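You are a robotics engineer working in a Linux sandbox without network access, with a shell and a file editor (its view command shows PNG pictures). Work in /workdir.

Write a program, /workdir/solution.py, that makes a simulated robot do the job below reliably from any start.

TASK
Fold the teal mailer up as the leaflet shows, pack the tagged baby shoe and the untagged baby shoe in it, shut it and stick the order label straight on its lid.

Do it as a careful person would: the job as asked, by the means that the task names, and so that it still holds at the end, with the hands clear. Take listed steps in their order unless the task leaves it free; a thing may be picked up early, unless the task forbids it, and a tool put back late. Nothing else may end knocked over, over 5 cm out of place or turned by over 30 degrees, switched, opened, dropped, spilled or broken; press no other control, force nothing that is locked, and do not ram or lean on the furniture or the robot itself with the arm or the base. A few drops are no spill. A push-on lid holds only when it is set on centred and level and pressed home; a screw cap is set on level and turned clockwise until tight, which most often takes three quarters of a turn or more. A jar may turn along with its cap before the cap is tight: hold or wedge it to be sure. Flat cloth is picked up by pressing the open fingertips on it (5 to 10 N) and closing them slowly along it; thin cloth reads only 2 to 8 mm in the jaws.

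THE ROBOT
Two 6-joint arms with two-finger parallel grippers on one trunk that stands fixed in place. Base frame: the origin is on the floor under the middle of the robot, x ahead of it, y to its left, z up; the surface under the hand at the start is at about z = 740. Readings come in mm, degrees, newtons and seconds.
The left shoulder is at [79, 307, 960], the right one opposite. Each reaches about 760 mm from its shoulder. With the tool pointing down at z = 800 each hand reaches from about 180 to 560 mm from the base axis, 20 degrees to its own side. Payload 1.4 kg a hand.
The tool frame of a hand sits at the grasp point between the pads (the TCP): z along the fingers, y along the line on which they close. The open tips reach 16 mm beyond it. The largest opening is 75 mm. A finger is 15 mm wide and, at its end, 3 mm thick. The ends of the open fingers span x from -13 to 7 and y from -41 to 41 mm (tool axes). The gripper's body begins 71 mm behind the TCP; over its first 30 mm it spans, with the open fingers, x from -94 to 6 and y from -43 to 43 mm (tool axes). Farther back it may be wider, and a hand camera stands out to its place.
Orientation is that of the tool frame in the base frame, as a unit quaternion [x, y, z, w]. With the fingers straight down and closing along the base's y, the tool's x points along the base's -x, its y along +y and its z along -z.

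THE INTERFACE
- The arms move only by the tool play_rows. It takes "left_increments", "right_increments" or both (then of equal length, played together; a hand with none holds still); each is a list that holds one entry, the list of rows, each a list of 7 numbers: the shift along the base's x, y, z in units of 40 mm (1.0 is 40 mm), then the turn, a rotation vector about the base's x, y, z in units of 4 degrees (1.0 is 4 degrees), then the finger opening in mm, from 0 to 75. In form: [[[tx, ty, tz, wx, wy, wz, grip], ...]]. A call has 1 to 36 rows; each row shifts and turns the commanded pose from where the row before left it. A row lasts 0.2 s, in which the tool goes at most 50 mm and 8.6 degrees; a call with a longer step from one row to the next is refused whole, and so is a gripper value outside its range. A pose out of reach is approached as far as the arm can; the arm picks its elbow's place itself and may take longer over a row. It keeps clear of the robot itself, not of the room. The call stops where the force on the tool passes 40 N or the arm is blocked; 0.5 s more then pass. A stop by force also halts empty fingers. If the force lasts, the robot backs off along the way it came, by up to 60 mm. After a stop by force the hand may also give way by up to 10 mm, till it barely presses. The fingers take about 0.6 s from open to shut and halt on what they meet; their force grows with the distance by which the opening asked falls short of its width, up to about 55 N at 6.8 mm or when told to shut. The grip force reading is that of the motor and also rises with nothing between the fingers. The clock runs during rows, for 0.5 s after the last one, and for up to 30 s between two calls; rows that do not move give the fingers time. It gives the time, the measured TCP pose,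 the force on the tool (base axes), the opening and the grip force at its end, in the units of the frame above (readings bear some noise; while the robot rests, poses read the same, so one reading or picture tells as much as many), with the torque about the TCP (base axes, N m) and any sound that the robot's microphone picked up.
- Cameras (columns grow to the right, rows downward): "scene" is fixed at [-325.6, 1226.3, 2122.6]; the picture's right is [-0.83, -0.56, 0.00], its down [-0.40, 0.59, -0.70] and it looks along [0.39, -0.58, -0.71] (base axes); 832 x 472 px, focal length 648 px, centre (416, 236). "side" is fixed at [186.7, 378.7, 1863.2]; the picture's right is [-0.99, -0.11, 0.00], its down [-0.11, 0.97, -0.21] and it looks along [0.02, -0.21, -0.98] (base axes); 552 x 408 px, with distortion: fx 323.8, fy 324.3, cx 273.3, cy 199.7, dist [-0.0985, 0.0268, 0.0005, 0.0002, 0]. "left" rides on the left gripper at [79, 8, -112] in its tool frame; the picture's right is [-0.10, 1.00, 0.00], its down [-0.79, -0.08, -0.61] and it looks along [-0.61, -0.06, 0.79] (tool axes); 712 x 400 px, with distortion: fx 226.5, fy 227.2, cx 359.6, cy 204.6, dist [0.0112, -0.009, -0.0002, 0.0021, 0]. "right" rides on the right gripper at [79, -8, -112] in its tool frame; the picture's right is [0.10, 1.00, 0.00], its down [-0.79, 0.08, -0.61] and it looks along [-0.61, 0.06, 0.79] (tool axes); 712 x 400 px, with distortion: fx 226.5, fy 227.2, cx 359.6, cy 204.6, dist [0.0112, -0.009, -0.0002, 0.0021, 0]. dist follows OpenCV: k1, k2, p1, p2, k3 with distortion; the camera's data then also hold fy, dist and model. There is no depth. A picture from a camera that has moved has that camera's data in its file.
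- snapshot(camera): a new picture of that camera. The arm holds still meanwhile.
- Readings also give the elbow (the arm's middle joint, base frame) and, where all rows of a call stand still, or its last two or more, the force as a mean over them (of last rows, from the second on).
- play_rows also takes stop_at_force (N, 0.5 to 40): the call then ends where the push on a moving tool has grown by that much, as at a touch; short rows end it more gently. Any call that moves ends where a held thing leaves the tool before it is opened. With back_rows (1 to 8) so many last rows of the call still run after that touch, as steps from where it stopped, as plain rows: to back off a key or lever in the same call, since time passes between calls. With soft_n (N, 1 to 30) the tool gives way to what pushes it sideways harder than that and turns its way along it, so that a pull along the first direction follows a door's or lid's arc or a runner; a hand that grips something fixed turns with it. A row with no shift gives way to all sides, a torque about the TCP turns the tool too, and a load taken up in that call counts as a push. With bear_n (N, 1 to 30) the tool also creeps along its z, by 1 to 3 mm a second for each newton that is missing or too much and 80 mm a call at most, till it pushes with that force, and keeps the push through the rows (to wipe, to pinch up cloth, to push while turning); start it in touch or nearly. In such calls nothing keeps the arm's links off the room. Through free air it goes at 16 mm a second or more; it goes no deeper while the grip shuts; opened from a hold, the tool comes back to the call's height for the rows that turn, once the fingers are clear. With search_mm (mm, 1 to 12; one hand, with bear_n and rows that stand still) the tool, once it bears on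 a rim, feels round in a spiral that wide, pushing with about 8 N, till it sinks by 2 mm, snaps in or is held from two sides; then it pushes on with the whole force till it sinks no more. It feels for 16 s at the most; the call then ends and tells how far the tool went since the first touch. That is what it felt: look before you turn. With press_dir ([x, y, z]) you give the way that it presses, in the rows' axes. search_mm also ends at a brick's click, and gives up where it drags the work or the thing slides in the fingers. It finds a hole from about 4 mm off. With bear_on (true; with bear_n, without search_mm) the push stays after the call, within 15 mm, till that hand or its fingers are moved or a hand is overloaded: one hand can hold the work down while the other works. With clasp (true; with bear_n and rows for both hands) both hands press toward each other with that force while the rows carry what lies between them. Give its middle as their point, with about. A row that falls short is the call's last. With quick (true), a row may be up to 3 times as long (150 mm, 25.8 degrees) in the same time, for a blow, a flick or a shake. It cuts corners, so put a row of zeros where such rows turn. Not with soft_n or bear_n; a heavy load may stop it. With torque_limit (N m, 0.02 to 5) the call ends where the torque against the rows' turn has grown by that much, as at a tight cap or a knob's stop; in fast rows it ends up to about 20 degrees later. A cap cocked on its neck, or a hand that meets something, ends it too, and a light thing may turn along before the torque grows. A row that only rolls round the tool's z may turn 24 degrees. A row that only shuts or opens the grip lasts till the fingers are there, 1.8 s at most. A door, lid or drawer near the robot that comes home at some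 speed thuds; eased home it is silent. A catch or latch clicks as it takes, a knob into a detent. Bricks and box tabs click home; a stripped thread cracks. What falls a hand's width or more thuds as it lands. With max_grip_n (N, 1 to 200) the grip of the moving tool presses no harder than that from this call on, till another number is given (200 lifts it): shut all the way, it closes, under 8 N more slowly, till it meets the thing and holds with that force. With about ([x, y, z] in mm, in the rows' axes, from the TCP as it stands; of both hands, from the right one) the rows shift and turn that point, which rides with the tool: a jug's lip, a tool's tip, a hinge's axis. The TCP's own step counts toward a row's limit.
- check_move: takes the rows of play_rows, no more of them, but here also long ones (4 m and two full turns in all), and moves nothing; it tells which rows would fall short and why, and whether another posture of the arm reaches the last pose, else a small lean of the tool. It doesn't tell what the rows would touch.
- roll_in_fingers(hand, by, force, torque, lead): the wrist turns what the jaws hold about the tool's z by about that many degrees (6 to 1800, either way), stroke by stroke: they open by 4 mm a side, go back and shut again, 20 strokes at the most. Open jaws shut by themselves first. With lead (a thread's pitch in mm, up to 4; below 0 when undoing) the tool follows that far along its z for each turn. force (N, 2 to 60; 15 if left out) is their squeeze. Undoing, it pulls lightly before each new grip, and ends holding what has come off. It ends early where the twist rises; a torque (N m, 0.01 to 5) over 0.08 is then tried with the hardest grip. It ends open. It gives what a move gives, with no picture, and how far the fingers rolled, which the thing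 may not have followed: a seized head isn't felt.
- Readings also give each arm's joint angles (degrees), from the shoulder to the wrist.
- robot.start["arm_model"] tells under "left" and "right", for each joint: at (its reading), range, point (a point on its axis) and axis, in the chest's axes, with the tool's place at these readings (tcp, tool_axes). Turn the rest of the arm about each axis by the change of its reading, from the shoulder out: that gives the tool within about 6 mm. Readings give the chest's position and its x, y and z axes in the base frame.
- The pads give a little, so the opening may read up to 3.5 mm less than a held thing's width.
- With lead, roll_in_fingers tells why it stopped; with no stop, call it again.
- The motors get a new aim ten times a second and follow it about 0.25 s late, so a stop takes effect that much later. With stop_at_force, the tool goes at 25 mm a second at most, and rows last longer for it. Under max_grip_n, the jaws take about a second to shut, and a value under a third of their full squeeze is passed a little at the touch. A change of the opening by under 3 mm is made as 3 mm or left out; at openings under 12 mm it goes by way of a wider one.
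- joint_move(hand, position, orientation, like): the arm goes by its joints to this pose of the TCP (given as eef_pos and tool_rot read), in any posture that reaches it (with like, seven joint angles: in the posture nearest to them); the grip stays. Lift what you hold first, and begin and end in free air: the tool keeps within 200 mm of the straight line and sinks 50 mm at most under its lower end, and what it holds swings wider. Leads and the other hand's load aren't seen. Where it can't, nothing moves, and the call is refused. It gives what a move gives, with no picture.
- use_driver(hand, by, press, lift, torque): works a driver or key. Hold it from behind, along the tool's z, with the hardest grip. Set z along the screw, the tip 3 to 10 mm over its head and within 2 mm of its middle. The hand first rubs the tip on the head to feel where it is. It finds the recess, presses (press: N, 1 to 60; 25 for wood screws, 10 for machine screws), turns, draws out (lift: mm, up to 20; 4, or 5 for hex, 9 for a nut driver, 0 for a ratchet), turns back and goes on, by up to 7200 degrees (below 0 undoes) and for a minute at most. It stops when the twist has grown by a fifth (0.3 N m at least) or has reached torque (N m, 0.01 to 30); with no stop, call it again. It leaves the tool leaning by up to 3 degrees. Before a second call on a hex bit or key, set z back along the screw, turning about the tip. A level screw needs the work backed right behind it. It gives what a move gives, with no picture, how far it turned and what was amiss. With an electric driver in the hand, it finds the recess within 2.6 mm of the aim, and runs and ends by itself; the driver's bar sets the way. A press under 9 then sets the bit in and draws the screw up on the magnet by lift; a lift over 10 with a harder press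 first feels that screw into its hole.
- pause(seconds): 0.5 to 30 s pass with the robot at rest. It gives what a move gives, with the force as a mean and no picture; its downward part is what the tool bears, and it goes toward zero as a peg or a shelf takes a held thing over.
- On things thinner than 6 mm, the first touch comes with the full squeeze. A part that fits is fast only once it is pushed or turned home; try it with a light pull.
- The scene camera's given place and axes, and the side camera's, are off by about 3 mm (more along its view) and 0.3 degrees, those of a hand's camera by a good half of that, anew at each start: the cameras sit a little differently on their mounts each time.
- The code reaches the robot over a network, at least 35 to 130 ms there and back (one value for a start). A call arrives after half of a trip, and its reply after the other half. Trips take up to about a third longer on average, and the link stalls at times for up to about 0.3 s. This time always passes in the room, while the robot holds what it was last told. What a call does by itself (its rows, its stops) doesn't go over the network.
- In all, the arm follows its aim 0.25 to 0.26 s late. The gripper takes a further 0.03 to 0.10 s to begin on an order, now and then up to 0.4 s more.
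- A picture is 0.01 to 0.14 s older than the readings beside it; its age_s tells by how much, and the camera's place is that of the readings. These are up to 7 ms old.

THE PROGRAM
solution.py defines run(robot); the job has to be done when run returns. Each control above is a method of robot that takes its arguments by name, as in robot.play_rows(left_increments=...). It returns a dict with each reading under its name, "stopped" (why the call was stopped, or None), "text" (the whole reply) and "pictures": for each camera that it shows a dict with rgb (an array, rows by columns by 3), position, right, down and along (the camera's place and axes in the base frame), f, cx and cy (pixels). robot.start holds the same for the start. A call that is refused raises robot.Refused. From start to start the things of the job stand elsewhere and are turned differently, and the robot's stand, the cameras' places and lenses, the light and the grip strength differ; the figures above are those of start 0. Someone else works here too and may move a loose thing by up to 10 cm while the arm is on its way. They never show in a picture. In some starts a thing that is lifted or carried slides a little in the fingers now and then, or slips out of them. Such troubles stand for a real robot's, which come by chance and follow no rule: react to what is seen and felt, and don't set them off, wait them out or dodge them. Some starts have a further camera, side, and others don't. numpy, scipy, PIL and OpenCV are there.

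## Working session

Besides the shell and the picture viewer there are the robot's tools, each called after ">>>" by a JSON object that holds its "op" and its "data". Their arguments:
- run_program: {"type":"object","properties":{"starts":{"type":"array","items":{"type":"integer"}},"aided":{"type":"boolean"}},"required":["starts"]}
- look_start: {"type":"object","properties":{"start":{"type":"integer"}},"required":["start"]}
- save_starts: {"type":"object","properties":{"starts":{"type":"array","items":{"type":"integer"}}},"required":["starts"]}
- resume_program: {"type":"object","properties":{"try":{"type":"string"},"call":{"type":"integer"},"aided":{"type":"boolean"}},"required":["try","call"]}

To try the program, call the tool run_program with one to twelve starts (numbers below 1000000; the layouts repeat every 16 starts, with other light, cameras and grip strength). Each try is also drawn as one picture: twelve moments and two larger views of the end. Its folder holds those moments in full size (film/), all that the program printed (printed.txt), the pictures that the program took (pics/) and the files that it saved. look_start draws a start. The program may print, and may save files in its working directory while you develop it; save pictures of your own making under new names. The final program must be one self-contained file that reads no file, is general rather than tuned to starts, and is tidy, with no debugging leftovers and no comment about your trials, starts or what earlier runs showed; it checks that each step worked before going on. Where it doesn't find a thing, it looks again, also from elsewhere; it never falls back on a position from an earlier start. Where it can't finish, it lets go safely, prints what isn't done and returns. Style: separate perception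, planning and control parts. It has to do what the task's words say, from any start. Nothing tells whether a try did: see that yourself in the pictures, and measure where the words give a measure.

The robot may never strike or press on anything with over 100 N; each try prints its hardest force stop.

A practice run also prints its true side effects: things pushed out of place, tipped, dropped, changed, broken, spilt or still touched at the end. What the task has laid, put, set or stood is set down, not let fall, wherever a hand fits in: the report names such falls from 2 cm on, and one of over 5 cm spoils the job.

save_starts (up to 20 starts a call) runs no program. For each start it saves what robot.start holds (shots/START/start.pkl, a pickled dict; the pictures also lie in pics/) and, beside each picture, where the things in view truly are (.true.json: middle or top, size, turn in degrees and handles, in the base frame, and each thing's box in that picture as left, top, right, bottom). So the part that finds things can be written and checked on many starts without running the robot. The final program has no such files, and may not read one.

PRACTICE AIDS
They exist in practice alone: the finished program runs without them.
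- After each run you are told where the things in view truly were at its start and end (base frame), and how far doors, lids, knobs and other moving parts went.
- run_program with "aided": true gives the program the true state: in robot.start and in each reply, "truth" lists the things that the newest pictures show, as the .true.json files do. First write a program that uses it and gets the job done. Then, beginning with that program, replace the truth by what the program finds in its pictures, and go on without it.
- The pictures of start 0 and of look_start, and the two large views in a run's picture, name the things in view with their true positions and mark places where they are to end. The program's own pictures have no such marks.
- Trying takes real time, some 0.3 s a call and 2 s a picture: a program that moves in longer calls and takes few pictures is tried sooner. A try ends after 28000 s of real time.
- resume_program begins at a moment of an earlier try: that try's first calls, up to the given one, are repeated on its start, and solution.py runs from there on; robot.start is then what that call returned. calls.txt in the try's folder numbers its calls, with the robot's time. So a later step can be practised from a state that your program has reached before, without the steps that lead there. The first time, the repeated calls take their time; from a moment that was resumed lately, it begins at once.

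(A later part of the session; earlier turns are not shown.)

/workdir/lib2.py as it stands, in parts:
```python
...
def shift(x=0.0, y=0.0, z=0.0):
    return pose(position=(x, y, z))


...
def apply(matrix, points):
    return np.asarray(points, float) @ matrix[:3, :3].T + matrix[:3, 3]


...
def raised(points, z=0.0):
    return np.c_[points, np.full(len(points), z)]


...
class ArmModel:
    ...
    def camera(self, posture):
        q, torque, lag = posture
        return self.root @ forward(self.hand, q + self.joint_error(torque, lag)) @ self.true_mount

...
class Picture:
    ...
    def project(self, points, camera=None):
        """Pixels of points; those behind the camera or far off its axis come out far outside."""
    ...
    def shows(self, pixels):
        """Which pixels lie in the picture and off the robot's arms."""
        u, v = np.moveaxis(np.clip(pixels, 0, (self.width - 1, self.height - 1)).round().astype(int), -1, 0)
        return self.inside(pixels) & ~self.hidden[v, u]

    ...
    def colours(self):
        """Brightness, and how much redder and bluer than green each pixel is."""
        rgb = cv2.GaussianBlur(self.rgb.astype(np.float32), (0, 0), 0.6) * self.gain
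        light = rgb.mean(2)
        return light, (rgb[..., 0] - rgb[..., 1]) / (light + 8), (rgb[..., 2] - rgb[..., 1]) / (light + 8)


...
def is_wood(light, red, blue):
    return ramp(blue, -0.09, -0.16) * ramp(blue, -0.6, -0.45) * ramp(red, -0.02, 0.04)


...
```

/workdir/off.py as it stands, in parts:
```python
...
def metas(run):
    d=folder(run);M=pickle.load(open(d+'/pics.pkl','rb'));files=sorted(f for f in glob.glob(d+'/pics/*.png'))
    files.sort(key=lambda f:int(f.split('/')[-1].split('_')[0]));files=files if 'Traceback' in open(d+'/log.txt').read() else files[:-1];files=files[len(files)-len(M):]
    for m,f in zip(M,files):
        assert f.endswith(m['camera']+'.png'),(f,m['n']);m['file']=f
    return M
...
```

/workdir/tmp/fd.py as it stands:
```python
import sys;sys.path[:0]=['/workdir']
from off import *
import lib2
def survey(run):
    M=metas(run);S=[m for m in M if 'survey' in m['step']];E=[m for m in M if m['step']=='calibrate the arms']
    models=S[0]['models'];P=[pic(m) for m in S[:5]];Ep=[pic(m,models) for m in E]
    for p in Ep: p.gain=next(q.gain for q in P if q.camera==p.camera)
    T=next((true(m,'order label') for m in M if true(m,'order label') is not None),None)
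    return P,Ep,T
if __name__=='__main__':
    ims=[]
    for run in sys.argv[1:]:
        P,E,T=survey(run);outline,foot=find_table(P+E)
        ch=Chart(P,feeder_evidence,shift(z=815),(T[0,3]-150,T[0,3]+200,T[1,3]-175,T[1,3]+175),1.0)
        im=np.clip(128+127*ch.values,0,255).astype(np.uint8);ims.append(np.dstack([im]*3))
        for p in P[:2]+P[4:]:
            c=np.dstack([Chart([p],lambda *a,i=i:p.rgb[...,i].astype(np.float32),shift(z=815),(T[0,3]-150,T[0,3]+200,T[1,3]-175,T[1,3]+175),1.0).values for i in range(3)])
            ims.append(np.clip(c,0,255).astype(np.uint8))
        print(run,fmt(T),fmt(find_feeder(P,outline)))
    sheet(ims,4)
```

```bash
cd /workdir; cat src/f_job.py
```

```text
# =============================================================================
# The job
# =============================================================================

class Job(Worker):
    """The steps. Each starts from what it sees and raises Failed unless it sees or feels that it worked."""

    TRIES = 5

    def __init__(self, robot):
        super().__init__(robot)
        self.sessions = []
        self.stances, self.locked, self.wedged = {}, set(), set()
        self.stance = self.lid_side = self.lid = self.label_grip = self.carried = None

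    # ----- Getting to know the room and the arms -----

    def picture_from(self, hand, way):
        """A picture from a waypoint, or from as near to it as the hand gets."""
        with contextlib.suppress(Failed):
            self.travel(hand, way)
            self.rig.grip(hand, way.opening, rows=1)
        return self.rig.snapshot(hand)

    def look_round(self, what, find, pictures=None):
        """Looks from more and more places until the thing is found."""
        pictures = pictures or [self.rig.snapshot(camera) for camera in ("scene", *HANDS)]
        found = find(pictures)
        for hand, way in viewpoints():
            if found is None:
                pictures.append(self.picture_from(hand, way))
                found = find(pictures)
        check(found is not None, f"{what} is not in sight")
        return found

    def find_mailer(self):
        pictures = [self.rig.develop(camera, self.rig.robot.start) for camera in ("scene", *HANDS)]
        for picture in pictures[1:]:
            calibrate_fingers(self.rig.models[picture.camera], [picture])
        self.mailer = Mailer(self.look_round("the mailer", find_blank, pictures))

    def calibrate(self, heights, count):
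        """Learns the arms' errors from views of the blank; a first and a last view show whether it lay still."""
        first, second = HANDS
        self.rest(second)
        pictures = [self.rig.snapshot(second)]
        for hand in HANDS:
            self.rest(OTHER[hand])
            for way in calibration_ways(self.rig.models[hand], self.rig.develop(hand, self.rig.robot.start),
                                        self.mailer.frame, self.obstacles(), heights, count, self.rig[hand].aim):
                pictures.append(self.picture_from(hand, way))
        pictures.append(self.rig.snapshot(first))
        views = [(picture, *view) for picture in pictures if (view := view_of_blank(picture, self.mailer.frame))]
        check(views, "the blank's outline is not to be seen")
        seen = views[-1][0].pose @ invert(views[-1][1])
        self.mailer = Mailer(planar(*seen[:2, 3], heading(seen)))
        check(all(sum(view[0].camera == hand for view in views) >= 3 for hand in HANDS), "too few views of the blank")
        models = copy.deepcopy(self.rig.models)
        frame, misfit = calibrate_arms(models, self.sessions + [(self.mailer.frame, views)])
        check(misfit < 4.0, "the views of the blank do not agree")
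        self.sessions.append((frame, views))
        self.mailer = Mailer(frame)
        for hand, model in self.rig.models.items():
            own = [view[0] for view in views if view[0].camera == hand]
            model.adopt(models[hand].params)
            calibrate_fingers(model, own)
            self.rig.gains[hand] = np.median([picture.gain for picture in own], axis=0)

    def survey_room(self):
        pictures = [self.picture_from(hand, way) for hand in HANDS[::-1] for way in (outward_way(hand), rest_way(hand))]
        pictures.append(self.rig.snapshot("scene"))
        earlier = [view[0] for view in self.sessions[-1][1]]
        for picture in earlier:
            picture.register(self.rig.models)
        outline, leaflet_foot = find_table(pictures + earlier)
        label = self.look_round("the label", lambda seen: find_feeder(seen, outline), pictures)
        self.room = Room(outline, leaflet_foot, label)
        self.find_loose_shoes(2, pictures)

    def find_loose_shoes(self, count, pictures=None):
        def find(seen):
            shoes = [shoe for shoe in find_shoes(seen, self.room.outline, 2) if not self.is_packed(shoe)]
            return shoes[:count] if len(shoes) >= count else None

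        self.room.shoes = self.look_round("a shoe", find, pictures)

    def is_packed(self, shoe):
        inside = (np.abs(apply(invert(self.mailer.frame), shoe[:3, 3])[:2]) < (SIDE_X, WALL_Y)).all()
        return inside and self.mailer.folds["left inner"] > 60

    # ----- Bringing the mailer where the hands can work on it -----

    def choose_flat_stance(self):
        def effort(side):
            distance, angle = gap(self.mailer.frame, stances[side].frame)
            return stances[side].least + distance / 40 + angle / 8

        stances = {side: Stance(first_folds(side) + [BackWall(side)], self.mailer, FACING_AWAY + 90 * SIDE[side],
                                self.room, self.rig.models) for side in HANDS}
        self.lid_side = min(HANDS, key=effort)
        self.stances["blank"] = stances[self.lid_side]

    def choose_box_stances(self):
        self.stances |= plan_stances(EARS + OUTER_WALLS + INNER_WALLS + [Packing(self.room.shoes)], self.mailer,
                                     FACING_AWAY, self.room, self.rig.models)

    def choose_closing_stance(self):
        options = []
        for cost, grip in plan_label_grips(self.room.label, self.room, self.rig.models):
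            for lid in Lid(grip.helper), Lid(grip.hand):
                if not options or cost < min(option[0] for option in options) - 10:
                    stance = Stance([lid, grip], self.mailer, FACING_AWAY, self.room, self.rig.models)
                    options.append((cost + stance.least, grip, lid, stance))
        _, self.label_grip, self.lid, self.stances["lid"] = min(options, key=lambda option: option[0])

    def take_stance(self, name):
        """Moves the mailer, and any shoe in its way, until it lies about as well as planned for a move."""
        stance = self.stances[name]
        tolerance = 40.0 if stance is self.stance else 10.0
        for moves in range(8):
            near = np.dot(gap(self.mailer.frame, stance.frame), (1, 2)) < 4 + 3 * moves
            if near or stance.cost(self.mailer.frame) < stance.least + (6 + 5 * moves if moves else tolerance):
                self.stance = stance
                return self.clear_shoes(stance.room_needed())
            route = plan_route(self.mailer, stance.frame, self.room)
            self.clear_shoes(np.vstack([stance.room_needed(), room_on_route(self.mailer, route)]))
            (self.carry if self.mailer.folds["front"] > 55 else self.slide)(route)
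        raise Failed("the mailer will not go where the hands can work on it")

    def clear_shoes(self, needed):
        for index, shoe in enumerate(self.room.shoes):
            if Blocks([shoe_box(shoe)]).clearance(needed) < 12:
                spots = plan_parking(shoe, self.room.shoe_boxes(without=shoe), needed, self.room, self.rig.models)
                grip = self.pick_shoe(index, spots)
                self.put_shoe(grip, spots[grip.hand])
                self.room.shoes.insert(index, spots[grip.hand])

    def slide(self, route):
        stroke = plan_stroke(route, self.room, self.rig.models)
        for hand in HANDS:
            self.travel(hand, stroke.way(hand, 0).lifted(70))
        if self.look(*HANDS) > 25:
            return
        self.rig.move([(100, {hand: [stroke.way(hand, 0).lifted(20)] for hand in HANDS}),
                       (50, {hand: stroke.landing(hand) for hand in HANDS}),
                       (90, {hand: stroke.sliding(hand) for hand in HANDS})])
        self.mailer = self.mailer.moved_to(stroke.goal)
        self.look(*HANDS)

    def carry(self, route):
        """Draws the mailer along by its front wall."""
        hand, astride, frames = plan_carry(self.mailer, route, self.room, self.rig.models)
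        self.rest(OTHER[hand])
        self.approach(hand, astride.lifted(60), doubtful={"front": (50, 92)})
        self.work(hand, (80, astride))
        self.pinch(hand, "the front wall")
        self.go(hand, (100, *[astride.opened(0).on(frame) for frame in frames]))
        self.mailer = self.mailer.moved_to(frames[-1])
        self.rig.settle(hand, within=3, tries=1)
        self.rig.grip(hand, astride.opening)
        self.work(hand, (120, astride.lifted(70)))
        self.look(hand)

    def pinch(self, hand, what):
        check(0.6 < self.rig.grip(hand, 0, max_grip_n=200) < 5, f"{what} is not between the fingers")

    # ----- Folding -----

    def raise_edge(self, flap):
        """Prises a flap up until its edge stays clear of the table; gives the flap's slope."""
        hand, holder = flap.hand, flap.holder
        self.approach(hand, flap.hover, holder, flap.doubtful)
        for attempt in range(4):
            if flap.slope(self.mailer) < (flap.ENOUGH if attempt else 20):
                overhangs = self.room.support(apply(self.mailer.frame, flap.edge)) < 3
                self.work(holder.hand, (60, holder.braced(2.5 * flap.inward)))
                landing = flap.landing(overhangs, attempt)
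                self.work(hand, (120, landing[0].lifted(20)), (40, *[landing[0].lifted(4)] * 2), (30, *landing),
                          (20, *flap.catching(overhangs, attempt)))
                radius = np.clip(flap.radius(self.in_mailer(hand)), flap.length - 6, flap.length + 6)
                self.work(hand, (40, *flap.lifting(radius)), (100, *flap.leaving(radius)))
                self.work(holder.hand, (60, holder.braced(0 * Z)))
                self.expect(flap.prised)
                if self.look(hand, doubtful=flap.doubtful) > 14:
                    self.presses.clear()
                    self.approach(hand, flap.hover, holder, flap.doubtful)
        check(flap.slope(self.mailer) >= flap.ENOUGH, "the edge slips off the finger")
        return flap.slope(self.mailer)

    def fold_flap(self, number):
        flap = first_folds(self.lid_side)[number]
        self.take_stance("blank")
        start = min(self.raise_edge(flap), 80)
        behind = flap.behind(start)[0]
        self.work(flap.hand, (120, behind.lifted(40)), (70, behind), (45, *flap.sweeping(start)),
                  (100, *flap.returning()))
        self.expect({flap.name: flap.rest})
        self.look(flap.hand, doubtful={flap.name: (-3, 105)})
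        check(self.mailer.folds[flap.name] > flap.rest - 14, "it has sprung back")

    def fold_back_wall(self):
        move = BackWall(self.lid_side)
        self.take_stance("blank")

        def astride():
            return move.way(self.mailer.folds["back"], self.mailer.folds["lid"], 0, 32)

        self.approach(move.hand, astride().lifted(70), move.holder, {"back": (0, 80), "lid": (-80, 0)})
        self.rig.settle(move.hand)
        self.work(move.hand, (80, astride()))
        self.pinch(move.hand, "the wing")
        self.work(move.hand, (60, *move.folding(self.mailer.folds["back"])), (80, *move.returning()))
        self.rig.grip(move.hand, 40)
        self.work(move.hand, (100, move.returning()[-1].opened(40).lifted(70)))
        self.expect(move.RESULT)
        self.look(move.hand, doubtful={"back": (0, 90), "lid": (-90, 0)})
        check(self.mailer.folds["back"] > 46, "it has sprung back")

    def fold_ear(self, ear):
        hand = ear.hand
        self.take_stance(ear.name)

        def astride():
            return ear.astride(self.mailer.folds[ear.wall], self.mailer.folds[ear.name])

        self.approach(hand, astride()[0].lifted(60), ear.holder)
        opened, shut = astride()
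        self.work(hand, (80, opened), (40, shut))
        self.pinch(hand, "the ear")
        self.work(hand, (100, *ear.twisting(self.mailer.folds[ear.name]), *ear.returning()))
        self.rig.grip(hand, 36, rows=2)
        self.work(hand, (120, ear.returning()[-1].opened(36).lifted(60)))
        self.expect({ear.name: 81})
        self.look(hand, doubtful={ear.name: (-15, 95)})
        check(self.mailer.folds[ear.name] > 62, "it has sprung back")

    def raise_outer_wall(self, wall):
        hand = wall.hand
        self.take_stance(wall.name)
        self.raise_edge(wall)
        shape = side_shape(self.mailer, hand)
        self.work(hand, (100, *wall.reaching(*shape)), (50, *wall.gathering(*shape)))
        self.pinch(hand, "the inner wall")
        raising = wall.raising(shape[0])
        self.work(hand, (65, *raising))
        self.rig.grip(hand, 30, rows=2)
        self.work(hand, (120, raising[-1].opened(30).lifted(35), wall.viewpoint))
        self.expect(wall.result)
        self.look(hand, doubtful={wall.name: (0, 80)})
        check(self.mailer.folds[wall.name] > 38, "it has sprung back")

    def hold_walls_upright(self, move):
        hand = move.hand
        self.approach(hand, move.pinch(90, 54, wall=72), doubtful={"front": (55, 92)})
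        self.work(hand, (100, move.pinch(opening=54, wall=self.mailer.folds["front"])), (40, move.pinch(opening=8)))
        self.pinch(hand, "the front wall")
        self.work(hand, (40, move.pinch(), move.pinch(force=7)))
        self.expect({"front": 90} | {f"{side} front ear": 87 for side in HANDS})
        self.approach(move.helper, move.on_ear(30).lifted(70), doubtful={"back": (44, 90)})
        lean = 93 - self.mailer.folds["back"]
        self.work(move.helper, (120, move.on_ear(lean).lifted(15)))
        self.rig.settle(move.helper)
        self.work(move.helper, (30, *move.drawing(max(lean, 18))))
        self.work(move.helper, (40, *move.bearing(self.in_mailer(move.helper))))
        self.expect({"back": 91} | {f"{side} back ear": 87 for side in HANDS})
        self.work(hand, (120, move.pinch(), *[move.pinch(opening=20)] * 2, move.pinch(110, 20)))

    def roll_side_in(self, wall):
        """Rolls the inner wall down and draws its tabs into their slots with the jaws."""
        hand = wall.hand
        self.approach(hand, wall.hover, wall.holder, {f"{hand} outer": (15, 92)})
        shape = side_shape(self.mailer, hand)
        self.expect(wall.sprung)
        if shape[0] > 80:
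            self.work(hand, (100, wall.astride(95, 40)), (60, wall.astride(14, 40)))
        else:
            self.work(hand, (120, *wall.reaching(*shape)), (50, *wall.raising(*shape)), (40, *wall.rolling()))
        for squeeze, force in ((7, 18), (4, 26)):
            if self.rig.clicks < 2:
                self.work(hand, (30, *[wall.clamp()] * 4), max_grip_n=200)
                self.rig.grip(hand, 0, rows=2, max_grip_n=squeeze)
                self.work(hand, (30, wall.clamp(6), wall.clamp(force)))
        self.work(hand, (100, wall.astride(13, 6), *[wall.astride(13, 18)] * 2, wall.astride(85, 18)), max_grip_n=200)

    def press_side_home(self, wall):
        """A side that stands wedged above its slots is pressed in from the top."""
        hand = wall.hand
        self.approach(hand, wall.hover, doubtful={f"{hand} outer": (12, 92), f"{hand} inner": (0, 100)})
        check(self.mailer.folds[f"{hand} outer"] > 80, "the side has sprung open")
        self.expect(wall.result)
        for press in wall.on_top():
            if self.rig.clicks < 2:
                self.travel(hand, press.hover.on(self.mailer.frame))
                self.rig.settle(hand)
                self.work(hand, (80, press.landing[0].lifted(8)), (30, *press.landing, *press.landing[-1:] * 2),
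                          (80, press.landing[0], press.hover))

    def lock_side(self, wall):
        """Two clicks tell that the side holds; without them, it has to stay in place through two attempts."""
        hand = wall.hand
        if hand in self.locked:
            return
        self.take_stance(wall.name)
        if wall.uprights:
            self.hold_walls_upright(wall.uprights)
        self.rig.clicks = 0
        try:
            self.roll_side_in(wall)
            if self.rig.clicks < 2:
                self.press_side_home(wall)
        finally:
            if self.rig.clicks >= 2:
                self.locked.add(hand)
                self.expect(wall.result)
        if hand not in self.locked | self.wedged:
            self.wedged.add(hand)
            raise Failed("the tabs did not click into their slots")

    # ----- Packing -----

    def pick_shoe(self, index, spots):
        """Takes a shoe up; gives the grip."""
        for _ in range(4):
            shoe = self.room.shoes[index]
            obstacles = Blocks(STAND + self.room.fixtures() + self.room.shoe_boxes(without=shoe) + self.mailer.boxes())
            grip = plan_shoe_grip(shoe, spots, obstacles, self.rig.models)
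            self.rest(OTHER[grip.hand])
            self.travel(grip.hand, grip.take(shoe).lifted(80))
            others = [other for other in self.room.shoes if other is not shoe]
            seen = find_shoe_near(self.rig.snapshot(grip.hand), shoe, others)
            if seen is None or self.is_packed(seen):
                self.find_loose_shoes(len(self.room.shoes))
                continue
            self.room.shoes[index] = seen
            if np.dot(gap(seen, shoe), (1, 1)) > 25:
                continue
            self.go(grip.hand, (100, grip.take(seen).lifted(45)), (70, grip.take(seen)))
            self.rig.grip(grip.hand, 0, rows=6, max_grip_n=18)
            self.go(grip.hand, (80, grip.take(seen).opened(0).lifted(35)))
            if self.holds_shoe(grip.hand):
                self.carried = (grip, self.room.shoes.pop(index))
                self.loads[grip.hand] = grip.load()
                return grip
            self.rig.grip(grip.hand, grip.OPENING, max_grip_n=200)
        raise Failed("the shoe will not be picked up")

    def holds_shoe(self, hand):
        return 15 < self.rig[hand].width < 60

    def put_shoe(self, grip, spot, height=35.0):
        hand, put = grip.hand, grip.put(spot)
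        self.travel(hand, put.lifted(height))
        self.rig.settle(hand)
        if self.holds_shoe(hand):
            self.go(hand, (70, put.lifted(10)), (40, put))
        self.carried = None
        del self.loads[hand]
        if not self.holds_shoe(hand):
            self.rig.grip(hand, grip.OPENING, max_grip_n=200)
            self.find_loose_shoes(len(self.room.shoes) + 1)
            raise Failed("the shoe has slipped out")
        opening = self.rig[hand].width + 8
        self.rig.grip(hand, opening, max_grip_n=200)
        self.go(hand, (90, put.opened(opening).lifted(height + 25)))

    def let_go(self):
        """A shoe that is still in a hand is put back first."""
        if self.carried:
            grip, origin = self.carried
            with contextlib.suppress(Failed):
                self.put_shoe(grip, origin)
                self.room.shoes.append(origin)
        super().let_go()

    def pack_shoe(self, y):
        self.take_stance("shoes")
        index = int(np.argmin([gap(shoe, self.mailer.frame)[0] for shoe in self.room.shoes]))
        grip = self.pick_shoe(index, box_spots(self.mailer.frame, y))
        self.travel(grip.hand, grip.put(box_spots(self.mailer.frame, y)[grip.hand]).lifted(80))
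        self.look(grip.hand)
        self.put_shoe(grip, box_spots(self.mailer.frame, y)[grip.hand], 80)
        if not shoe_lies_at(self.rig.snapshot(grip.hand), self.mailer.frame @ shift(y=y)):
            self.find_loose_shoes(len(self.room.shoes) + 1)
            raise Failed("the shoe is not in the box")

    # ----- Shutting and labelling -----

    def raise_lid(self):
        lid = self.lid
        hand, helper = lid.hand, lid.helper
        self.approach(helper, lid.pinch(85, 30), doubtful={"lid": (-80, 60)})
        self.rig.settle(helper, within=2)
        self.work(helper, (60, lid.pinch(opening=30)))
        self.pinch(helper, "the front wall")
        self.work(helper, (40, lid.pinch(force=4)))
        ajar = max(lid.UPRIGHT, lid.ajar(self.mailer))
        self.travel(hand, lid.push(ajar, share=0, off=14, aside=100).on(self.mailer.frame))
        self.work(hand, (100, lid.push(ajar, share=0, off=14)), (70, *lid.raising(ajar)))
        self.work(helper, (100, *lid.unpinching()))
        self.expect({"lid": 90 - lid.UPRIGHT})
        check(self.look(helper, doubtful={"lid": (-40, 30)}) < 25, "the mailer has slid away")

    def shut_lid(self):
        lid = self.lid
        hand, helper = lid.hand, lid.helper
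        self.take_stance("lid")
        self.raise_lid()
        ajar = min(lid.UPRIGHT + 5, lid.ajar(self.mailer))
        self.work(helper, (120, lid.guide(ajar, 88, off=25)))
        self.rig.move([(40, {who: [way.on(self.mailer.frame) for way in ways]
                             for who, ways in lid.tucking(ajar).items()})])
        self.work(hand, (30, *lid.closing()))
        self.expect(lid.RESULT)
        height = apply(self.in_mailer(hand), TIP)[2]
        self.work(hand, (30, lid.push(0, share=0), lid.push(0, share=0, off=15)), (100, lid.push(0, share=0, off=60)))
        self.look(*HANDS, doubtful={"lid": (-20, 93)})
        check(height < BOX_HEIGHT + 7 and self.mailer.folds["lid"] > 74, "the lid does not go down")

    def hover_at_label(self):
        grip = self.label_grip
        for _ in range(3):
            expected = self.room.label
            self.travel(grip.hand, grip.hover().on(expected))
            self.rig.settle(grip.hand, within=1)
            seen = find_label(self.rig.snapshot(grip.hand), expected)
            if seen is None:
                self.rest(grip.hand)
                near = expected[:2, 3] + rectangle(-150, 150, -150, 150)
                self.room.label = self.look_round("the label", lambda pictures: find_feeder(pictures, near))
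            else:
                self.room.label = seen
                if np.dot(gap(seen, expected), (1, 1)) < 14:
                    return
        raise Failed("the label is not where it seemed to be")

    def pick_label(self):
        grip, hand = self.label_grip, self.label_grip.hand
        if hand in self.loads:
            self.travel(hand, grip.peeling()[-1].on(self.room.label))
        else:
            self.rest(grip.helper)
            self.hover_at_label()
            self.go(hand, (50, grip.reaching()), frame=self.room.label)
            self.rig.settle(hand, within=1)
            self.go(hand, (20, *grip.scooping()), frame=self.room.label, max_grip_n=200)
            self.rig.grip(hand, 0)
            self.loads[hand] = grip.load()
            self.go(hand, (50, *grip.peeling()), frame=self.room.label)
        if find_label(self.rig.snapshot(hand), self.room.label) is not None:
            del self.loads[hand]
            raise Failed("the label has stayed on the feeder")

    def label_slip(self):
        """How the label lies in the fingers, against how it should; the helper's camera looks at it."""
        grip = self.label_grip
        for viewpoint in grip.viewpoints():
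            self.approach(grip.helper, viewpoint)
            expected = self.rig[grip.hand].tool @ grip.label_in_tool()
            seen = find_label(self.rig.snapshot(grip.helper), expected)
            if seen is not None:
                slip = invert(expected) @ seen
                return shift(*slip[:2, 3]) @ turn(Z, heading(slip))
        check(self.rig[grip.hand].width > 0, "the label is not between the fingers")
        return np.eye(4)

    def stick_label(self):
        grip = self.label_grip
        hand, steady, press = grip.hand, grip.steadying(), grip.pinning()
        if hand not in self.loads:
            return
        hover = grip.laying()[0].lifted(30)
        self.travel(hand, hover.on(self.mailer.frame @ LABEL_PLACE))
        self.rig.settle(hand, within=1)
        spot = LABEL_PLACE @ invert(self.label_slip())
        self.work(grip.helper, (100, steady.hover))
        self.bear_down(steady)
        self.look(*HANDS)
        frame = self.mailer.frame @ spot
        self.go(hand, (40, hover.lifted(-20)), frame=frame)
        self.rig.settle(hand, within=1)
        del self.loads[hand]
        self.go(hand, (30, *grip.laying()), frame=frame)
        self.work(grip.helper, (50, steady.landing[0], steady.landing[0].lifted(8), press.landing[0].lifted(8),
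                                *press.landing))
        self.go(hand, (40, *grip.unsticking()), (20, grip.withdrawing()[0]), (50, grip.withdrawing()[1]), frame=frame)

    def smooth_label(self):
        """Dabs the label down all over, which also presses the lid home, and looks at both."""
        grip, hand = self.label_grip, self.label_grip.helper
        above = grip.press(0, 15, 0).hover
        self.travel(hand, above.on(self.mailer.frame))
        self.rest(grip.hand)
        self.approach(hand, above, doubtful={"lid": (60, 93)})
        for spot in ((0, 33), (-18, 5), (18, 5), (0, -10), (-17, -32), (17, -32)):
            dab = grip.press(*spot, 8)
            self.work(hand, (80, dab.landing[0].lifted(10 + 120 * cosd(min(90, self.mailer.folds["lid"])))),
                      (40, *dab.landing, dab.landing[0].lifted(10)))
        self.work(hand, (100, dab.hover.lifted(30)))
        self.expect(Lid.RESULT)
        self.look(hand, doubtful={"lid": (60, 93)})
        check(self.mailer.folds["lid"] > 85, "the lid has come up again")
        check(find_label(self.rig.snapshot(hand), self.mailer.frame @ LABEL_PLACE) is not None,
              "the label is not on the lid")

    def withdraw(self):
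        for hand in HANDS:
            self.rest(hand)

    STEPS = (
        ("find the mailer", find_mailer),
        ("calibrate the arms", calibrate, (150, 205), 5),
        ("survey the table", survey_room),
        ("choose a place for the blank", choose_flat_stance),
        ("lay the blank ready", take_stance, "blank"),
        ("calibrate the arms again", calibrate, (70, 130), 6),
        ("fold the front wall", fold_flap, 0),
        ("fold the first lid wing", fold_flap, 1),
        ("fold the second lid wing", fold_flap, 2),
        ("fold the tuck flap", fold_flap, 3),
        ("fold the back wall", fold_back_wall),
        ("choose places for the box", choose_box_stances),
        ("turn the mailer", take_stance, EARS[0].name),
        ("fold the right front ear", fold_ear, EARS[0]),
        ("fold the right back ear", fold_ear, EARS[1]),
        ("fold the left front ear", fold_ear, EARS[2]),
        ("fold the left back ear", fold_ear, EARS[3]),
        ("raise the right outer wall", raise_outer_wall, OUTER_WALLS[0]),
        ("raise the left outer wall", raise_outer_wall, OUTER_WALLS[1]),
        ("lock the right side", lock_side, INNER_WALLS[0]),
        ("lock the left side", lock_side, INNER_WALLS[1]),
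        ("pack the first shoe", pack_shoe, Packing.ROWS[0]),
        ("pack the second shoe", pack_shoe, Packing.ROWS[1]),
        ("choose a place for shutting", choose_closing_stance),
        ("set the box ready", take_stance, "lid"),
        ("shut the lid", shut_lid),
        ("take the label", pick_label),
        ("stick the label on", stick_label),
        ("press the label and the lid down", smooth_label),
        ("withdraw the hands", withdraw))

    def persist(self, name, step, *arguments):
        """Tries a step several times, letting go in between and changing the place; tells whether it was done."""
        for attempt in range(self.TRIES):
            try:
                step(self, *arguments)
                return True
            except (Failed, self.rig.robot.Refused, ValueError, cv2.error) as trouble:
                print(f"Trouble trying to {name}: {trouble}.")
                self.let_go()
                if attempt % 2 and self.stance:
                    self.stance.shun(self.mailer.frame)
        return False


def run(robot):
    job = Job(robot)
    for number, step in enumerate(Job.STEPS):
        if not job.persist(*step):
            print("Not done:", "; ".join(name for name, *_ in Job.STEPS[number:]) + ".")
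            return
    print("The mailer is folded, packed, shut and labelled.")
```

```bash
cd /workdir; cat src/e_control.py
```

```text
# =============================================================================
# Control
# =============================================================================

def check(condition, trouble):
    if not condition:
        raise Failed(trouble)


def pushing_torque(model, way):
    """Joint torques for a push, lessened where the command would run into the robot's body."""
    q, lead = model.joints(way.tool), pushing_lead(model.hand, way)
    needed = min(3.0, body_gap(model.hand, q, way.opening) - 2)
    shares = (share for share in (1, 0.8, 0.6, 0.45) if body_gap(model.hand, q + share * lead, way.opening) > needed)
    return next(shares, 0.3) * lead * STIFFNESS


class Arm:
    """What is known of one arm: its model, its readings and what it was last told."""

    FRICTION = np.array([0.3, 0.4, 0.35, 0.38, 0.44, 0.38])
    FRICTION_PER_LOAD = np.array([0.04, 0.055, 0.06, 0.15, 0.25, 0.15])

    def __init__(self, hand, start):
        self.hand = hand
        self.reading = start
        tool = pose(np.array(start["arm_model"][hand]["tool_axes"]).T, start[hand + "_eef_pos"])
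        self.model = ArmModel(hand, invert(tool) @ Picture(hand, start["pictures"][hand], {}).pose)
        self.opening = min(75.0, self.width)
        self.rebase()
        self.unsure = False

    def read_pose(self):
        return pose(Rotation.from_quat(self.reading[self.hand + "_tool_rot"]).as_matrix(),
                    self.reading[self.hand + "_eef_pos"])

    def posture(self):
        q = inverse(self.hand, self.read_pose())
        return q, gravity_torque(self.hand, q), q - inverse(self.hand, self.command)

    @property
    def tool(self):
        """Where the fingers truly are."""
        return self.model.tool(self.posture())

    @property
    def goal(self):
        """Where the fingers were last sent."""
        return self.model.tool_at(self.aim)

    @property
    def width(self):
        return self.reading[self.hand + "_width"]

    @property
    def force(self):
        return np.array(self.reading[self.hand + "_force"])

    def command_for(self, q, opening, torque):
        """Commanded pose that sends the joints to q with this torque, their friction made up for."""
        self.slack = np.clip(self.slack + (q - self.aim) / 0.2, -1, 1)
        self.trim = self.trim * np.exp(-np.abs(q - self.aim) / 8)
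        self.aim, self.opening, self.torque = q, opening, torque
        friction = self.FRICTION + self.FRICTION_PER_LOAD * np.abs(torque - gravity_torque(self.hand, q))
        wanted = q + friction * self.slack + self.trim + torque / STIFFNESS
        return forward(self.hand, np.clip(wanted, JOINT_RANGE[:, 0] + 0.5, JOINT_RANGE[:, 1] - 0.5))

    def row_to(self, command):
        step = (command[:3, 3] - self.command[:3, 3]) / 40
        twist = spin_vector(command[:3, :3] @ self.command[:3, :3].T) / 4
        self.command = command
        return [float(v) for v in (*step, *twist, np.clip(self.opening, 0, 75))]

    def rebase(self):
        """After a stop the robot's command is about where the arm stands."""
        self.command, self.unsure = self.read_pose(), True
        self.aim = self.posture()[0]
        self.trim, self.slack, self.torque = np.zeros((3, 6))

    def fall_short(self, q, opening, torque):
        """After a row out of reach the robot's command stays at the last step that it could take, with its push."""
        self.rebase()
        if torque.any():
            self.command = self.command_for(q, opening, torque)


class Rig:
    """Both arms: moves through true poses, and pictures with true camera poses."""

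    def __init__(self, robot):
        self.robot = robot
        self.arms = {hand: Arm(hand, robot.start) for hand in HANDS}
        self.models = {hand: arm.model for hand, arm in self.arms.items()}
        self.gains = {}
        self.clicks = 0

    def __getitem__(self, hand):
        return self.arms[hand]

    def take(self, reply):
        for arm in self.arms.values():
            arm.reading = reply
        self.clicks += str(reply.get("heard", "")).count("click")
        return reply

    def develop(self, camera, reply):
        picture = Picture(camera, reply["pictures"][camera],
                          {hand: (arm.posture(), arm.width) for hand, arm in self.arms.items()})
        picture.register(self.models)
        gain = self.gains[camera] if camera in self.gains else white_balance(picture)
        if gain is not None:
            picture.gain = gain
        return picture

    def snapshot(self, camera):
        return self.develop(camera, self.robot.snapshot(camera=camera))

    def rows_for(self, tracks):
        """Each hand's rows for its track, and for each row the number of the step that it belongs to."""
        rows, steps = {hand: [] for hand in tracks}, []
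        for index, step in enumerate(zip(*tracks.values())):
            legs = {hand: (self[hand].command, self[hand].command_for(*aim)) for hand, aim in zip(tracks, step)}
            count = int(np.ceil((np.array([gap(*leg) for leg in legs.values()]) / (49.0, 8.5)).max() + 1e-9))
            for hand, leg in legs.items():
                rows[hand] += [self[hand].row_to(blend(*leg, (i + 1) / count)) for i in range(count)]
            steps += [index] * count
        return rows, steps

    def play(self, tracks, **options):
        """Plays lists of (joint angles, opening, torque), one per hand.

        A card that slides out from between the jaws, or a row that falls a little short, is no reason
        to give up: the rest is played. Any stop relaxes both arms, so the idle one is told its push again."""
        idle = {hand: [(arm.aim, arm.opening, arm.torque)] for hand, arm in self.arms.items()
                if hand not in tracks and arm.torque.any()}
        rows, steps = self.rows_for(tracks)
        first, missed = 0, 0.0
        while first < len(steps):
            batch = {hand + "_increments": [rows[hand][first:first + 36]] for hand in rows}
            reply = self.take(self.robot.play_rows(**batch, **options))
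            if reply["stopped"]:
                for arm in self.arms.values():
                    arm.rebase()
                slid = re.search(r"row (\d+).*held thing", reply["stopped"])
                check(slid, f"a move was stopped ({reply['stopped']})")
                self.play(idle)
                done = steps[min(first + int(slid[1]), len(steps) - 1)]
                return self.play({hand: track[done:] for hand, track in tracks.items()}, **options)
            short = re.search(r"out of reach.*?row (\d+)(?:.*?short by ([\d.]+) mm and ([\d.]+))?", reply["text"])
            first += int(short[1]) if short else 36
            if short:
                missed += 1 + float(short[2] or 99) + 1.5 * float(short[3] or 0)
                for hand, track in tracks.items():
                    self[hand].unsure = True
                    if missed > 12:
                        self[hand].fall_short(*track[steps[max(0, first - 2)]])
                check(missed <= 12, "a pose was out of reach")

    def move(self, legs, **options):
        """Plays legs, each a speed (mm/s) and a list of waypoints for each hand; the hands keep in step."""
        tracks = {hand: [] for hand in legs[0][1]}
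        last = {hand: (self[hand].goal, self[hand].opening, self[hand].torque) for hand in tracks}
        for speed, paths in legs:
            for ways in zip(*paths.values()):
                ends = {hand: (way.tool, way.opening, pushing_torque(self.models[hand], way))
                        for hand, way in zip(paths, ways)}
                gaps = np.array([(*gap(last[hand][0], ends[hand][0]),
                                  np.abs((ends[hand][2] - last[hand][2]) / STIFFNESS).max())
                                 for hand in paths]).max(axis=0)
                count = int(max(1, np.ceil(gaps / (0.2 * speed, min(6.0, 0.08 * speed), 1.5)).max()))
                for hand, t in itertools.product(paths, np.arange(1, count + 1) / count):
                    tool = blend(last[hand][0], ends[hand][0], t)
                    q = self.models[hand].reach(tool)
                    if np.dot(gap(tool, self.models[hand].tool_at(q)), (1, 1)) > 25:
                        raise Failed(f"the {hand} hand cannot reach where it is needed")
                    tracks[hand].append((q, *(a + t * (b - a) for a, b in zip(last[hand][1:], ends[hand][1:]))))
                last = ends
        self.play(tracks, **options)

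    def grip(self, hand, opening, rows=3, **options):
        self.play({hand: [(self[hand].aim, opening, self[hand].torque)] * rows}, **options)
        return self[hand].width

    def settle(self, *hands, within=1.5, tries=3):
        """Trims the commands of free hands until they rest where they were sent."""
        for _ in range(tries):
            off = [self[hand] for hand in hands if gap(self[hand].tool, self[hand].goal)[0] > within]
            if not off:
                break
            for arm in off:
                error = arm.aim - arm.posture()[0]
                behind = error * arm.slack > 0
                arm.trim = np.clip(arm.trim + np.where(behind, 0.9, 0.3) * error, -2.0, 2.0)
                arm.slack = np.where(np.abs(error) > 0.12, np.sign(error), arm.slack)
            self.play({arm.hand: [(arm.aim, arm.opening, arm.torque)] for arm in off})

    def find_command(self, hand):
        """A free hand arrives from either side; the mean of where it stops tells what the robot's command is."""
        arm, reached = self[hand], []
        aim, arm.trim = arm.aim, np.zeros(6)
        for sign in (1, -1):
            self.play({hand: [(aim + sign * off, arm.opening, np.zeros(6)) for off in (3, 3, 2, 1, 0, 0)]})
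            reached.append(arm.posture()[0])
        found, meant = forward(hand, np.mean(reached, axis=0)), forward(hand, aim)
        arm.command = pose(found[:3, :3] @ meant[:3, :3].T @ arm.command[:3, :3],
                           arm.command[:3, 3] + found[:3, 3] - meant[:3, 3])


NO_LOAD = np.zeros((0, 4))


class Worker:
    """The robot together with what it knows of the mailer and the room."""

    def __init__(self, robot):
        self.rig = Rig(robot)
        self.mailer, self.room = None, Room()
        self.presses, self.loads = {}, {}

    def obstacles(self):
        return Blocks([TABLE] + STAND + self.room.fixtures() + self.room.shoe_boxes()
                      + (self.mailer.boxes() if self.mailer else []))

    def here(self, hand):
        return Way(self.rig[hand].goal, self.rig[hand].opening)

    def in_mailer(self, hand):
        """Where a hand truly is, in the mailer's frame."""
        return invert(self.mailer.frame) @ self.rig[hand].tool

    def go(self, hand, *legs, frame=np.eye(4), **options):
        """Follows legs, each a speed and the waypoints, which lie in the given frame."""
        self.rig.move([(speed, {hand: [way.on(frame) for way in ways]}) for speed, *ways in legs], **options)

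    def work(self, hand, *legs, **options):
        self.go(hand, *legs, frame=self.mailer.frame, **options)

    def travel(self, hand, way, make_way=True):
        """Goes to a waypoint through free air; the other hand makes way if it is idle."""
        arm, other = self.rig[hand], self.rig[OTHER[hand]]
        if arm.torque.any():
            self.go(hand, (100, self.here(hand)), (60, self.here(hand).lifted(12)))
        if arm.unsure:
            arm.unsure = False
            self.rest(hand, make_way)
            self.rig.find_command(hand)
        self.presses.pop(hand, None)
        other_arm = np.vstack([padded(spheres_at(other.hand, self.here(other.hand))),
                               carried(other.goal, self.loads.get(other.hand, NO_LOAD))])
        steps, gap_to_other = plan_travel(arm.model, self.here(hand), way, self.obstacles(), other_arm,
                                          self.loads.get(hand, NO_LOAD))
        check(np.dot(gap(arm.model.tool_at(steps[-1][0]), way.tool), (1, 0.6)) < 25,
              f"the {hand} hand cannot reach where it is needed")
        busy = other.torque.any() or other.hand in self.loads
        if gap_to_other < 20 and make_way and not busy and not self.is_resting(other.hand):
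            self.rest(other.hand, make_way=False)
            return self.travel(hand, way, make_way=False)
        check(gap_to_other > -15 or self.is_resting(hand, way), "the arms are in each other's way")
        self.rig.play({hand: [(q, opening, np.zeros(6)) for q, opening in steps]})

    def is_resting(self, hand, way=None):
        return gap((way or self.here(hand)).tool, rest_way(hand).tool)[0] < 30

    def rest(self, hand, make_way=True):
        if not self.is_resting(hand):
            self.travel(hand, rest_way(hand).opened(0 if hand in self.loads else 75), make_way)

    def look(self, *hands, doubtful=None):
        """Brings the mailer's model up to date from the hands' cameras; gives how far the mailer had moved."""
        tracker = MailerTracker([self.rig.snapshot(hand) for hand in hands])
        before, doubtful = self.mailer, doubtful or {}
        found = tracker.fit(before, doubtful)
        if not tracker.explains(*found):
            found = max(found, tracker.fit(tracker.find_again(before), doubtful), key=lambda fit: tracker.score(fit[0]))
        if not tracker.explains(*found):
            raise Failed("the mailer does not look as it should")
        self.mailer = found[0]
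        return np.dot(gap(before.frame, self.mailer.frame), (1, 2))

    def expect(self, folds):
        self.mailer = self.mailer.with_folds(folds)

    def approach(self, hand, way, holder=None, doubtful=None):
        """Brings a hand to a waypoint at the mailer and the holder down on it, and looks whether it has moved."""
        self.travel(hand, way.on(self.mailer.frame))
        lands = holder is not None and not np.array_equal(self.presses.get(holder.hand), holder.spot)
        if lands:
            self.travel(holder.hand, holder.hover.on(self.mailer.frame))
        if self.look(hand, *[OTHER[hand]] * lands, doubtful=doubtful) > 25:
            raise Failed("the mailer was not where it had been")
        if lands:
            self.bear_down(holder)
            self.look(hand)

    def bear_down(self, press):
        self.work(press.hand, (100, press.landing[0].lifted(15)), (40, *press.landing))
        self.presses[press.hand] = press.spot

    def let_go(self):
        """Both hands relax, open a little unless they carry something, and rise clear."""
        for hand in sorted(HANDS, key=lambda hand: self.rig[hand].torque.any()):
            arm = self.rig[hand]
            try:
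                if hand not in self.loads:
                    self.rig.play({hand: [(arm.posture()[0], min(75.0, arm.width + 14), np.zeros(6))] * 3},
                                  max_grip_n=200)
                self.rest(hand)
            except Failed as trouble:
                print(f"The {hand} hand could not withdraw: {trouble}.")
        self.presses.clear()
```

```bash
cd /workdir; ls runs | tail -60; python3 tmp/fd.py 091_start48 091_start64 091_start79 091_start78
```

```text
083_start23
083_start24
083_start25
083_start26
083_start28
083_start29
083_start30
083_start31
084_start17
085_start0
085_start10
085_start13
085_start16
085_start2
085_start4
085_start9
086_start0
086_start13
086_start16
086_start2
086_start4
086_start9
087_start32
087_start33
087_start34
087_start35
087_start36
087_start37
087_start40
087_start41
087_start42
087_start44
087_start45
087_start46
088_start1
089_start44
090_start48
090_start50
090_start52
090_start54
090_start55
090_start57
090_start58
090_start59
090_start60
090_start61
090_start62
090_start63
091_start48
091_start64
091_start65
091_start66
091_start69
091_start71
091_start73
091_start74
091_start76
091_start77
091_start78
091_start79
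091_start48 (259,-203,-98) None
091_start64 (259,-203,-98) (276,-188,-15)
091_start79 (431,-416,-56) None
091_start78 (445,-402,-97) (449,-405,-98)
```

View /workdir/tmp/o.png

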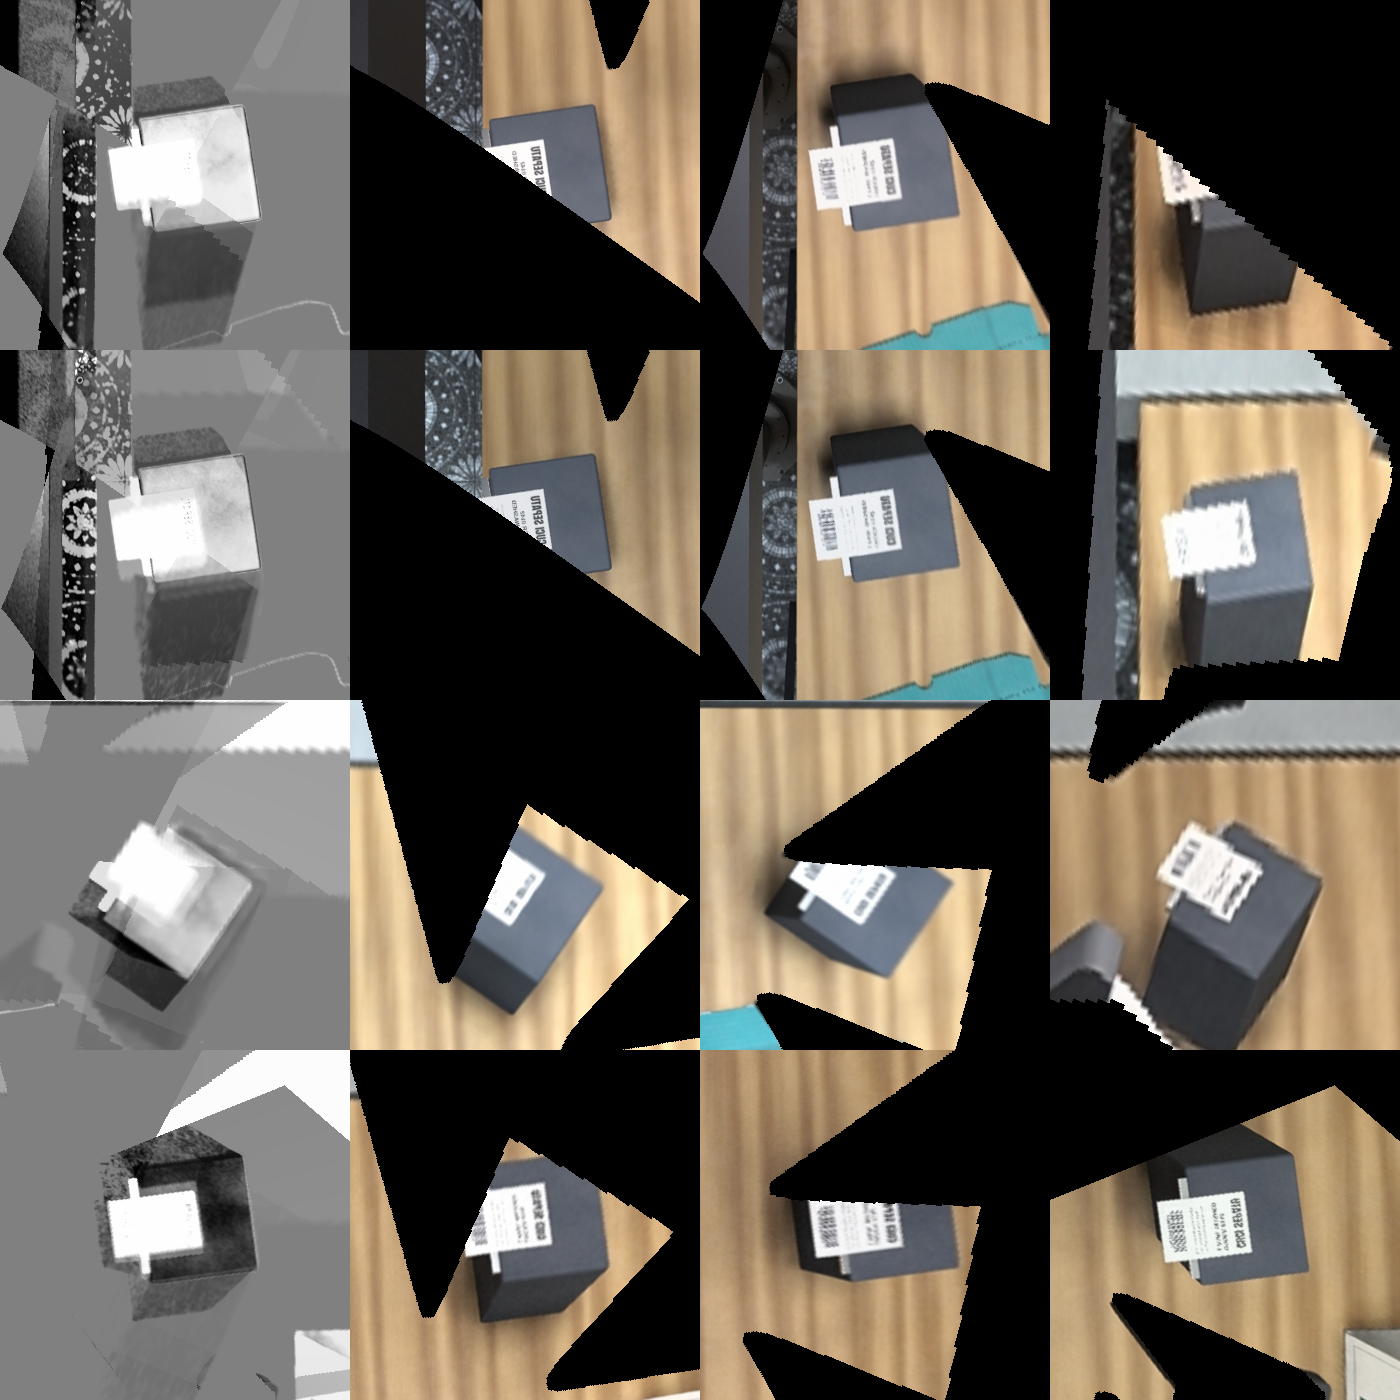

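```bash
cd /workdir; cat > tmp/fd2.py <<'EOF'
import sys;sys.path[:0]=['/workdir','/workdir/tmp']
from fd import *
import os
runs=[os.path.basename(d) for d in sorted(glob.glob('/workdir/runs/08[57]_*')+glob.glob('/workdir/runs/091_*')) if os.path.exists(d+'/pics.pkl')]
for run in runs:
    try: P,E,T=survey(run)
    except Exception as e: print(run,'ERR',repr(e));continue
    F=T@shift(z=75);s=run[-7:]
    for p in P:
        l,r,b=p.colours()
        def at(pts):
            px=p.project(apply(F,raised(pts)));ok=p.shows(px)
            if ok.sum()<8: return None
            u,v=px[ok].round().astype(int).T
            return l[v,u],r[v,u],b[v,u]
        g=lambda x0,x1,y0,y1:np.array([(x,y) for x in np.linspace(x0,x1,8) for y in np.linspace(y0,y1,8)])
        lab=at(g(-20,20,-30,30));top=at(g(-48,48,58,88))
        w=is_wood(l,r,b)>0.9
        s+=' |'+p.camera[0]+(' L%3.0f'%np.percentile(lab[0],70) if lab else '     ')+(' T%3.0f %.2f'%(np.median(top[0]),np.median(top[2])) if top else '          ')+' W%3.0f'%np.median(l[w])
    print(s)
EOF
python3 tmp/fd2.py
```

```text
085_start0 ERR IndexError('list index out of range')
085_start10 ERR IndexError('list index out of range')
085_start13 ERR IndexError('list index out of range')
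085_start16 ERR IndexError('list index out of range')
085_start2 ERR IndexError('list index out of range')
085_start4 ERR IndexError('list index out of range')
085_start9 ERR IndexError('list index out of range')
start32 |r L264 T 94 0.10 W145 |r L265 T105 0.09 W147 |l                W147 |l      T 90 0.10 W140 |s L254 T 93 0.11 W148
start33 |r L262 T120 0.11 W178 |r L263           W180 |l                W129 |l L245 T114 0.10 W164 |s      T100 0.03 W147
start34 |r L250 T 84 0.09 W144 |r L288 T 99 0.10 W152 |l                W157 |l L292 T104 0.09 W153 |s L283 T 95 0.09 W136
start35 |r L308 T 96 0.10 W152 |r L301           W152 |l                W141 |l L249 T 89 0.09 W143 |s L303 T 99 0.09 W142
start36 |r L257 T 89 0.10 W146 |r L256 T 89 0.09 W147 |l                W150 |l                W157 |s L236 T 87 0.09 W130
start37 |r L248 T 92 0.09 W135 |r                W141 |l                W133 |l L292 T111 0.09 W169 |s L275 T 96 0.09 W137
start40 |r L219 T 86 0.11 W137 |r L244 T 94 0.11 W140 |l                W145 |l L267 T105 0.09 W153 |s                W144
start41 |r L274 T102 0.11 W150 |r L273 T110 0.10 W148 |l                W156 |l      T100 0.10 W157 |s L231 T 86 0.11 W146
start42 |r L262 T113 0.10 W161 |r                W155 |l                W146 |l L271 T115 0.10 W161 |s L255 T110 0.10 W153
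start44 |r L252 T 89 0.11 W134 |r                W136 |l                W165 |l L296 T109 0.10 W159 |s L254           W144
start45 |r L227 T 98 0.10 W136 |r L220           W129 |l                W160 |l L279 T107 0.10 W160 |s L259 T 99 0.10 W146
start46 |r L229 T 80 0.10 W136 |r L227 T 82 0.11 W129 |l                W142 |l L253 T100 0.10 W147 |s L254 T 95 0.10 W146
start48 |r L280 T119 0.11 W181 |r L273 T126 0.11 W173 |l                W141 |l      T 93 0.11 W142 |s L226           W151
start64 |r L277 T114 0.10 W171 |r L286 T130 0.10 W179 |l                W149 |l      T106 0.10 W166 |s L175 T 93 0.10 W144
start65 |r L255 T 88 0.11 W137 |r L258           W142 |l                W154 |l L272 T104 0.10 W154 |s L264 T104 0.10 W142
start66 |r L244 T 80 0.09 W140 |r L269 T 89 0.09 W139 |l                W153 |l L288 T104 0.09 W153 |s L275 T101 0.08 W130
start69 |r L272 T103 0.10 W153 |r L267           W145 |l                W142 |l L260 T 97 0.08 W142 |s                W141
start71 |r L221 T 78 0.10 W126 |r L269 T 97 0.11 W146 |l                W143 |l L306 T110 0.09 W162 |s L253 T 95 0.11 W140
start73 |r L273 T 96 0.09 W140 |r L268 T 97 0.09 W133 |l                W159 |l      T110 0.10 W169 |s L261 T 93 0.10 W145
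start74 |r L274 T 98 0.09 W139 |r                W140 |l                W156 |l L277 T103 0.09 W148 |s L242 T 99 0.10 W139
start76 |r L235 T100 0.11 W150 |r                W143 |l                W152 |l L251 T113 0.10 W163 |s L205 T102 0.10 W140
start78 |r L240 T 94 0.10 W158 |r L226 T 88 0.11 W135 |l                W145 |l L223 T 87 0.10 W133 |s L249 T 94 0.10 W145
start79 |r L234 T123 0.09 W184 |r L234 T114 0.10 W164 |l                W162 |l L218 T 99 0.10 W141 |s L227 T 97 0.09 W140
```

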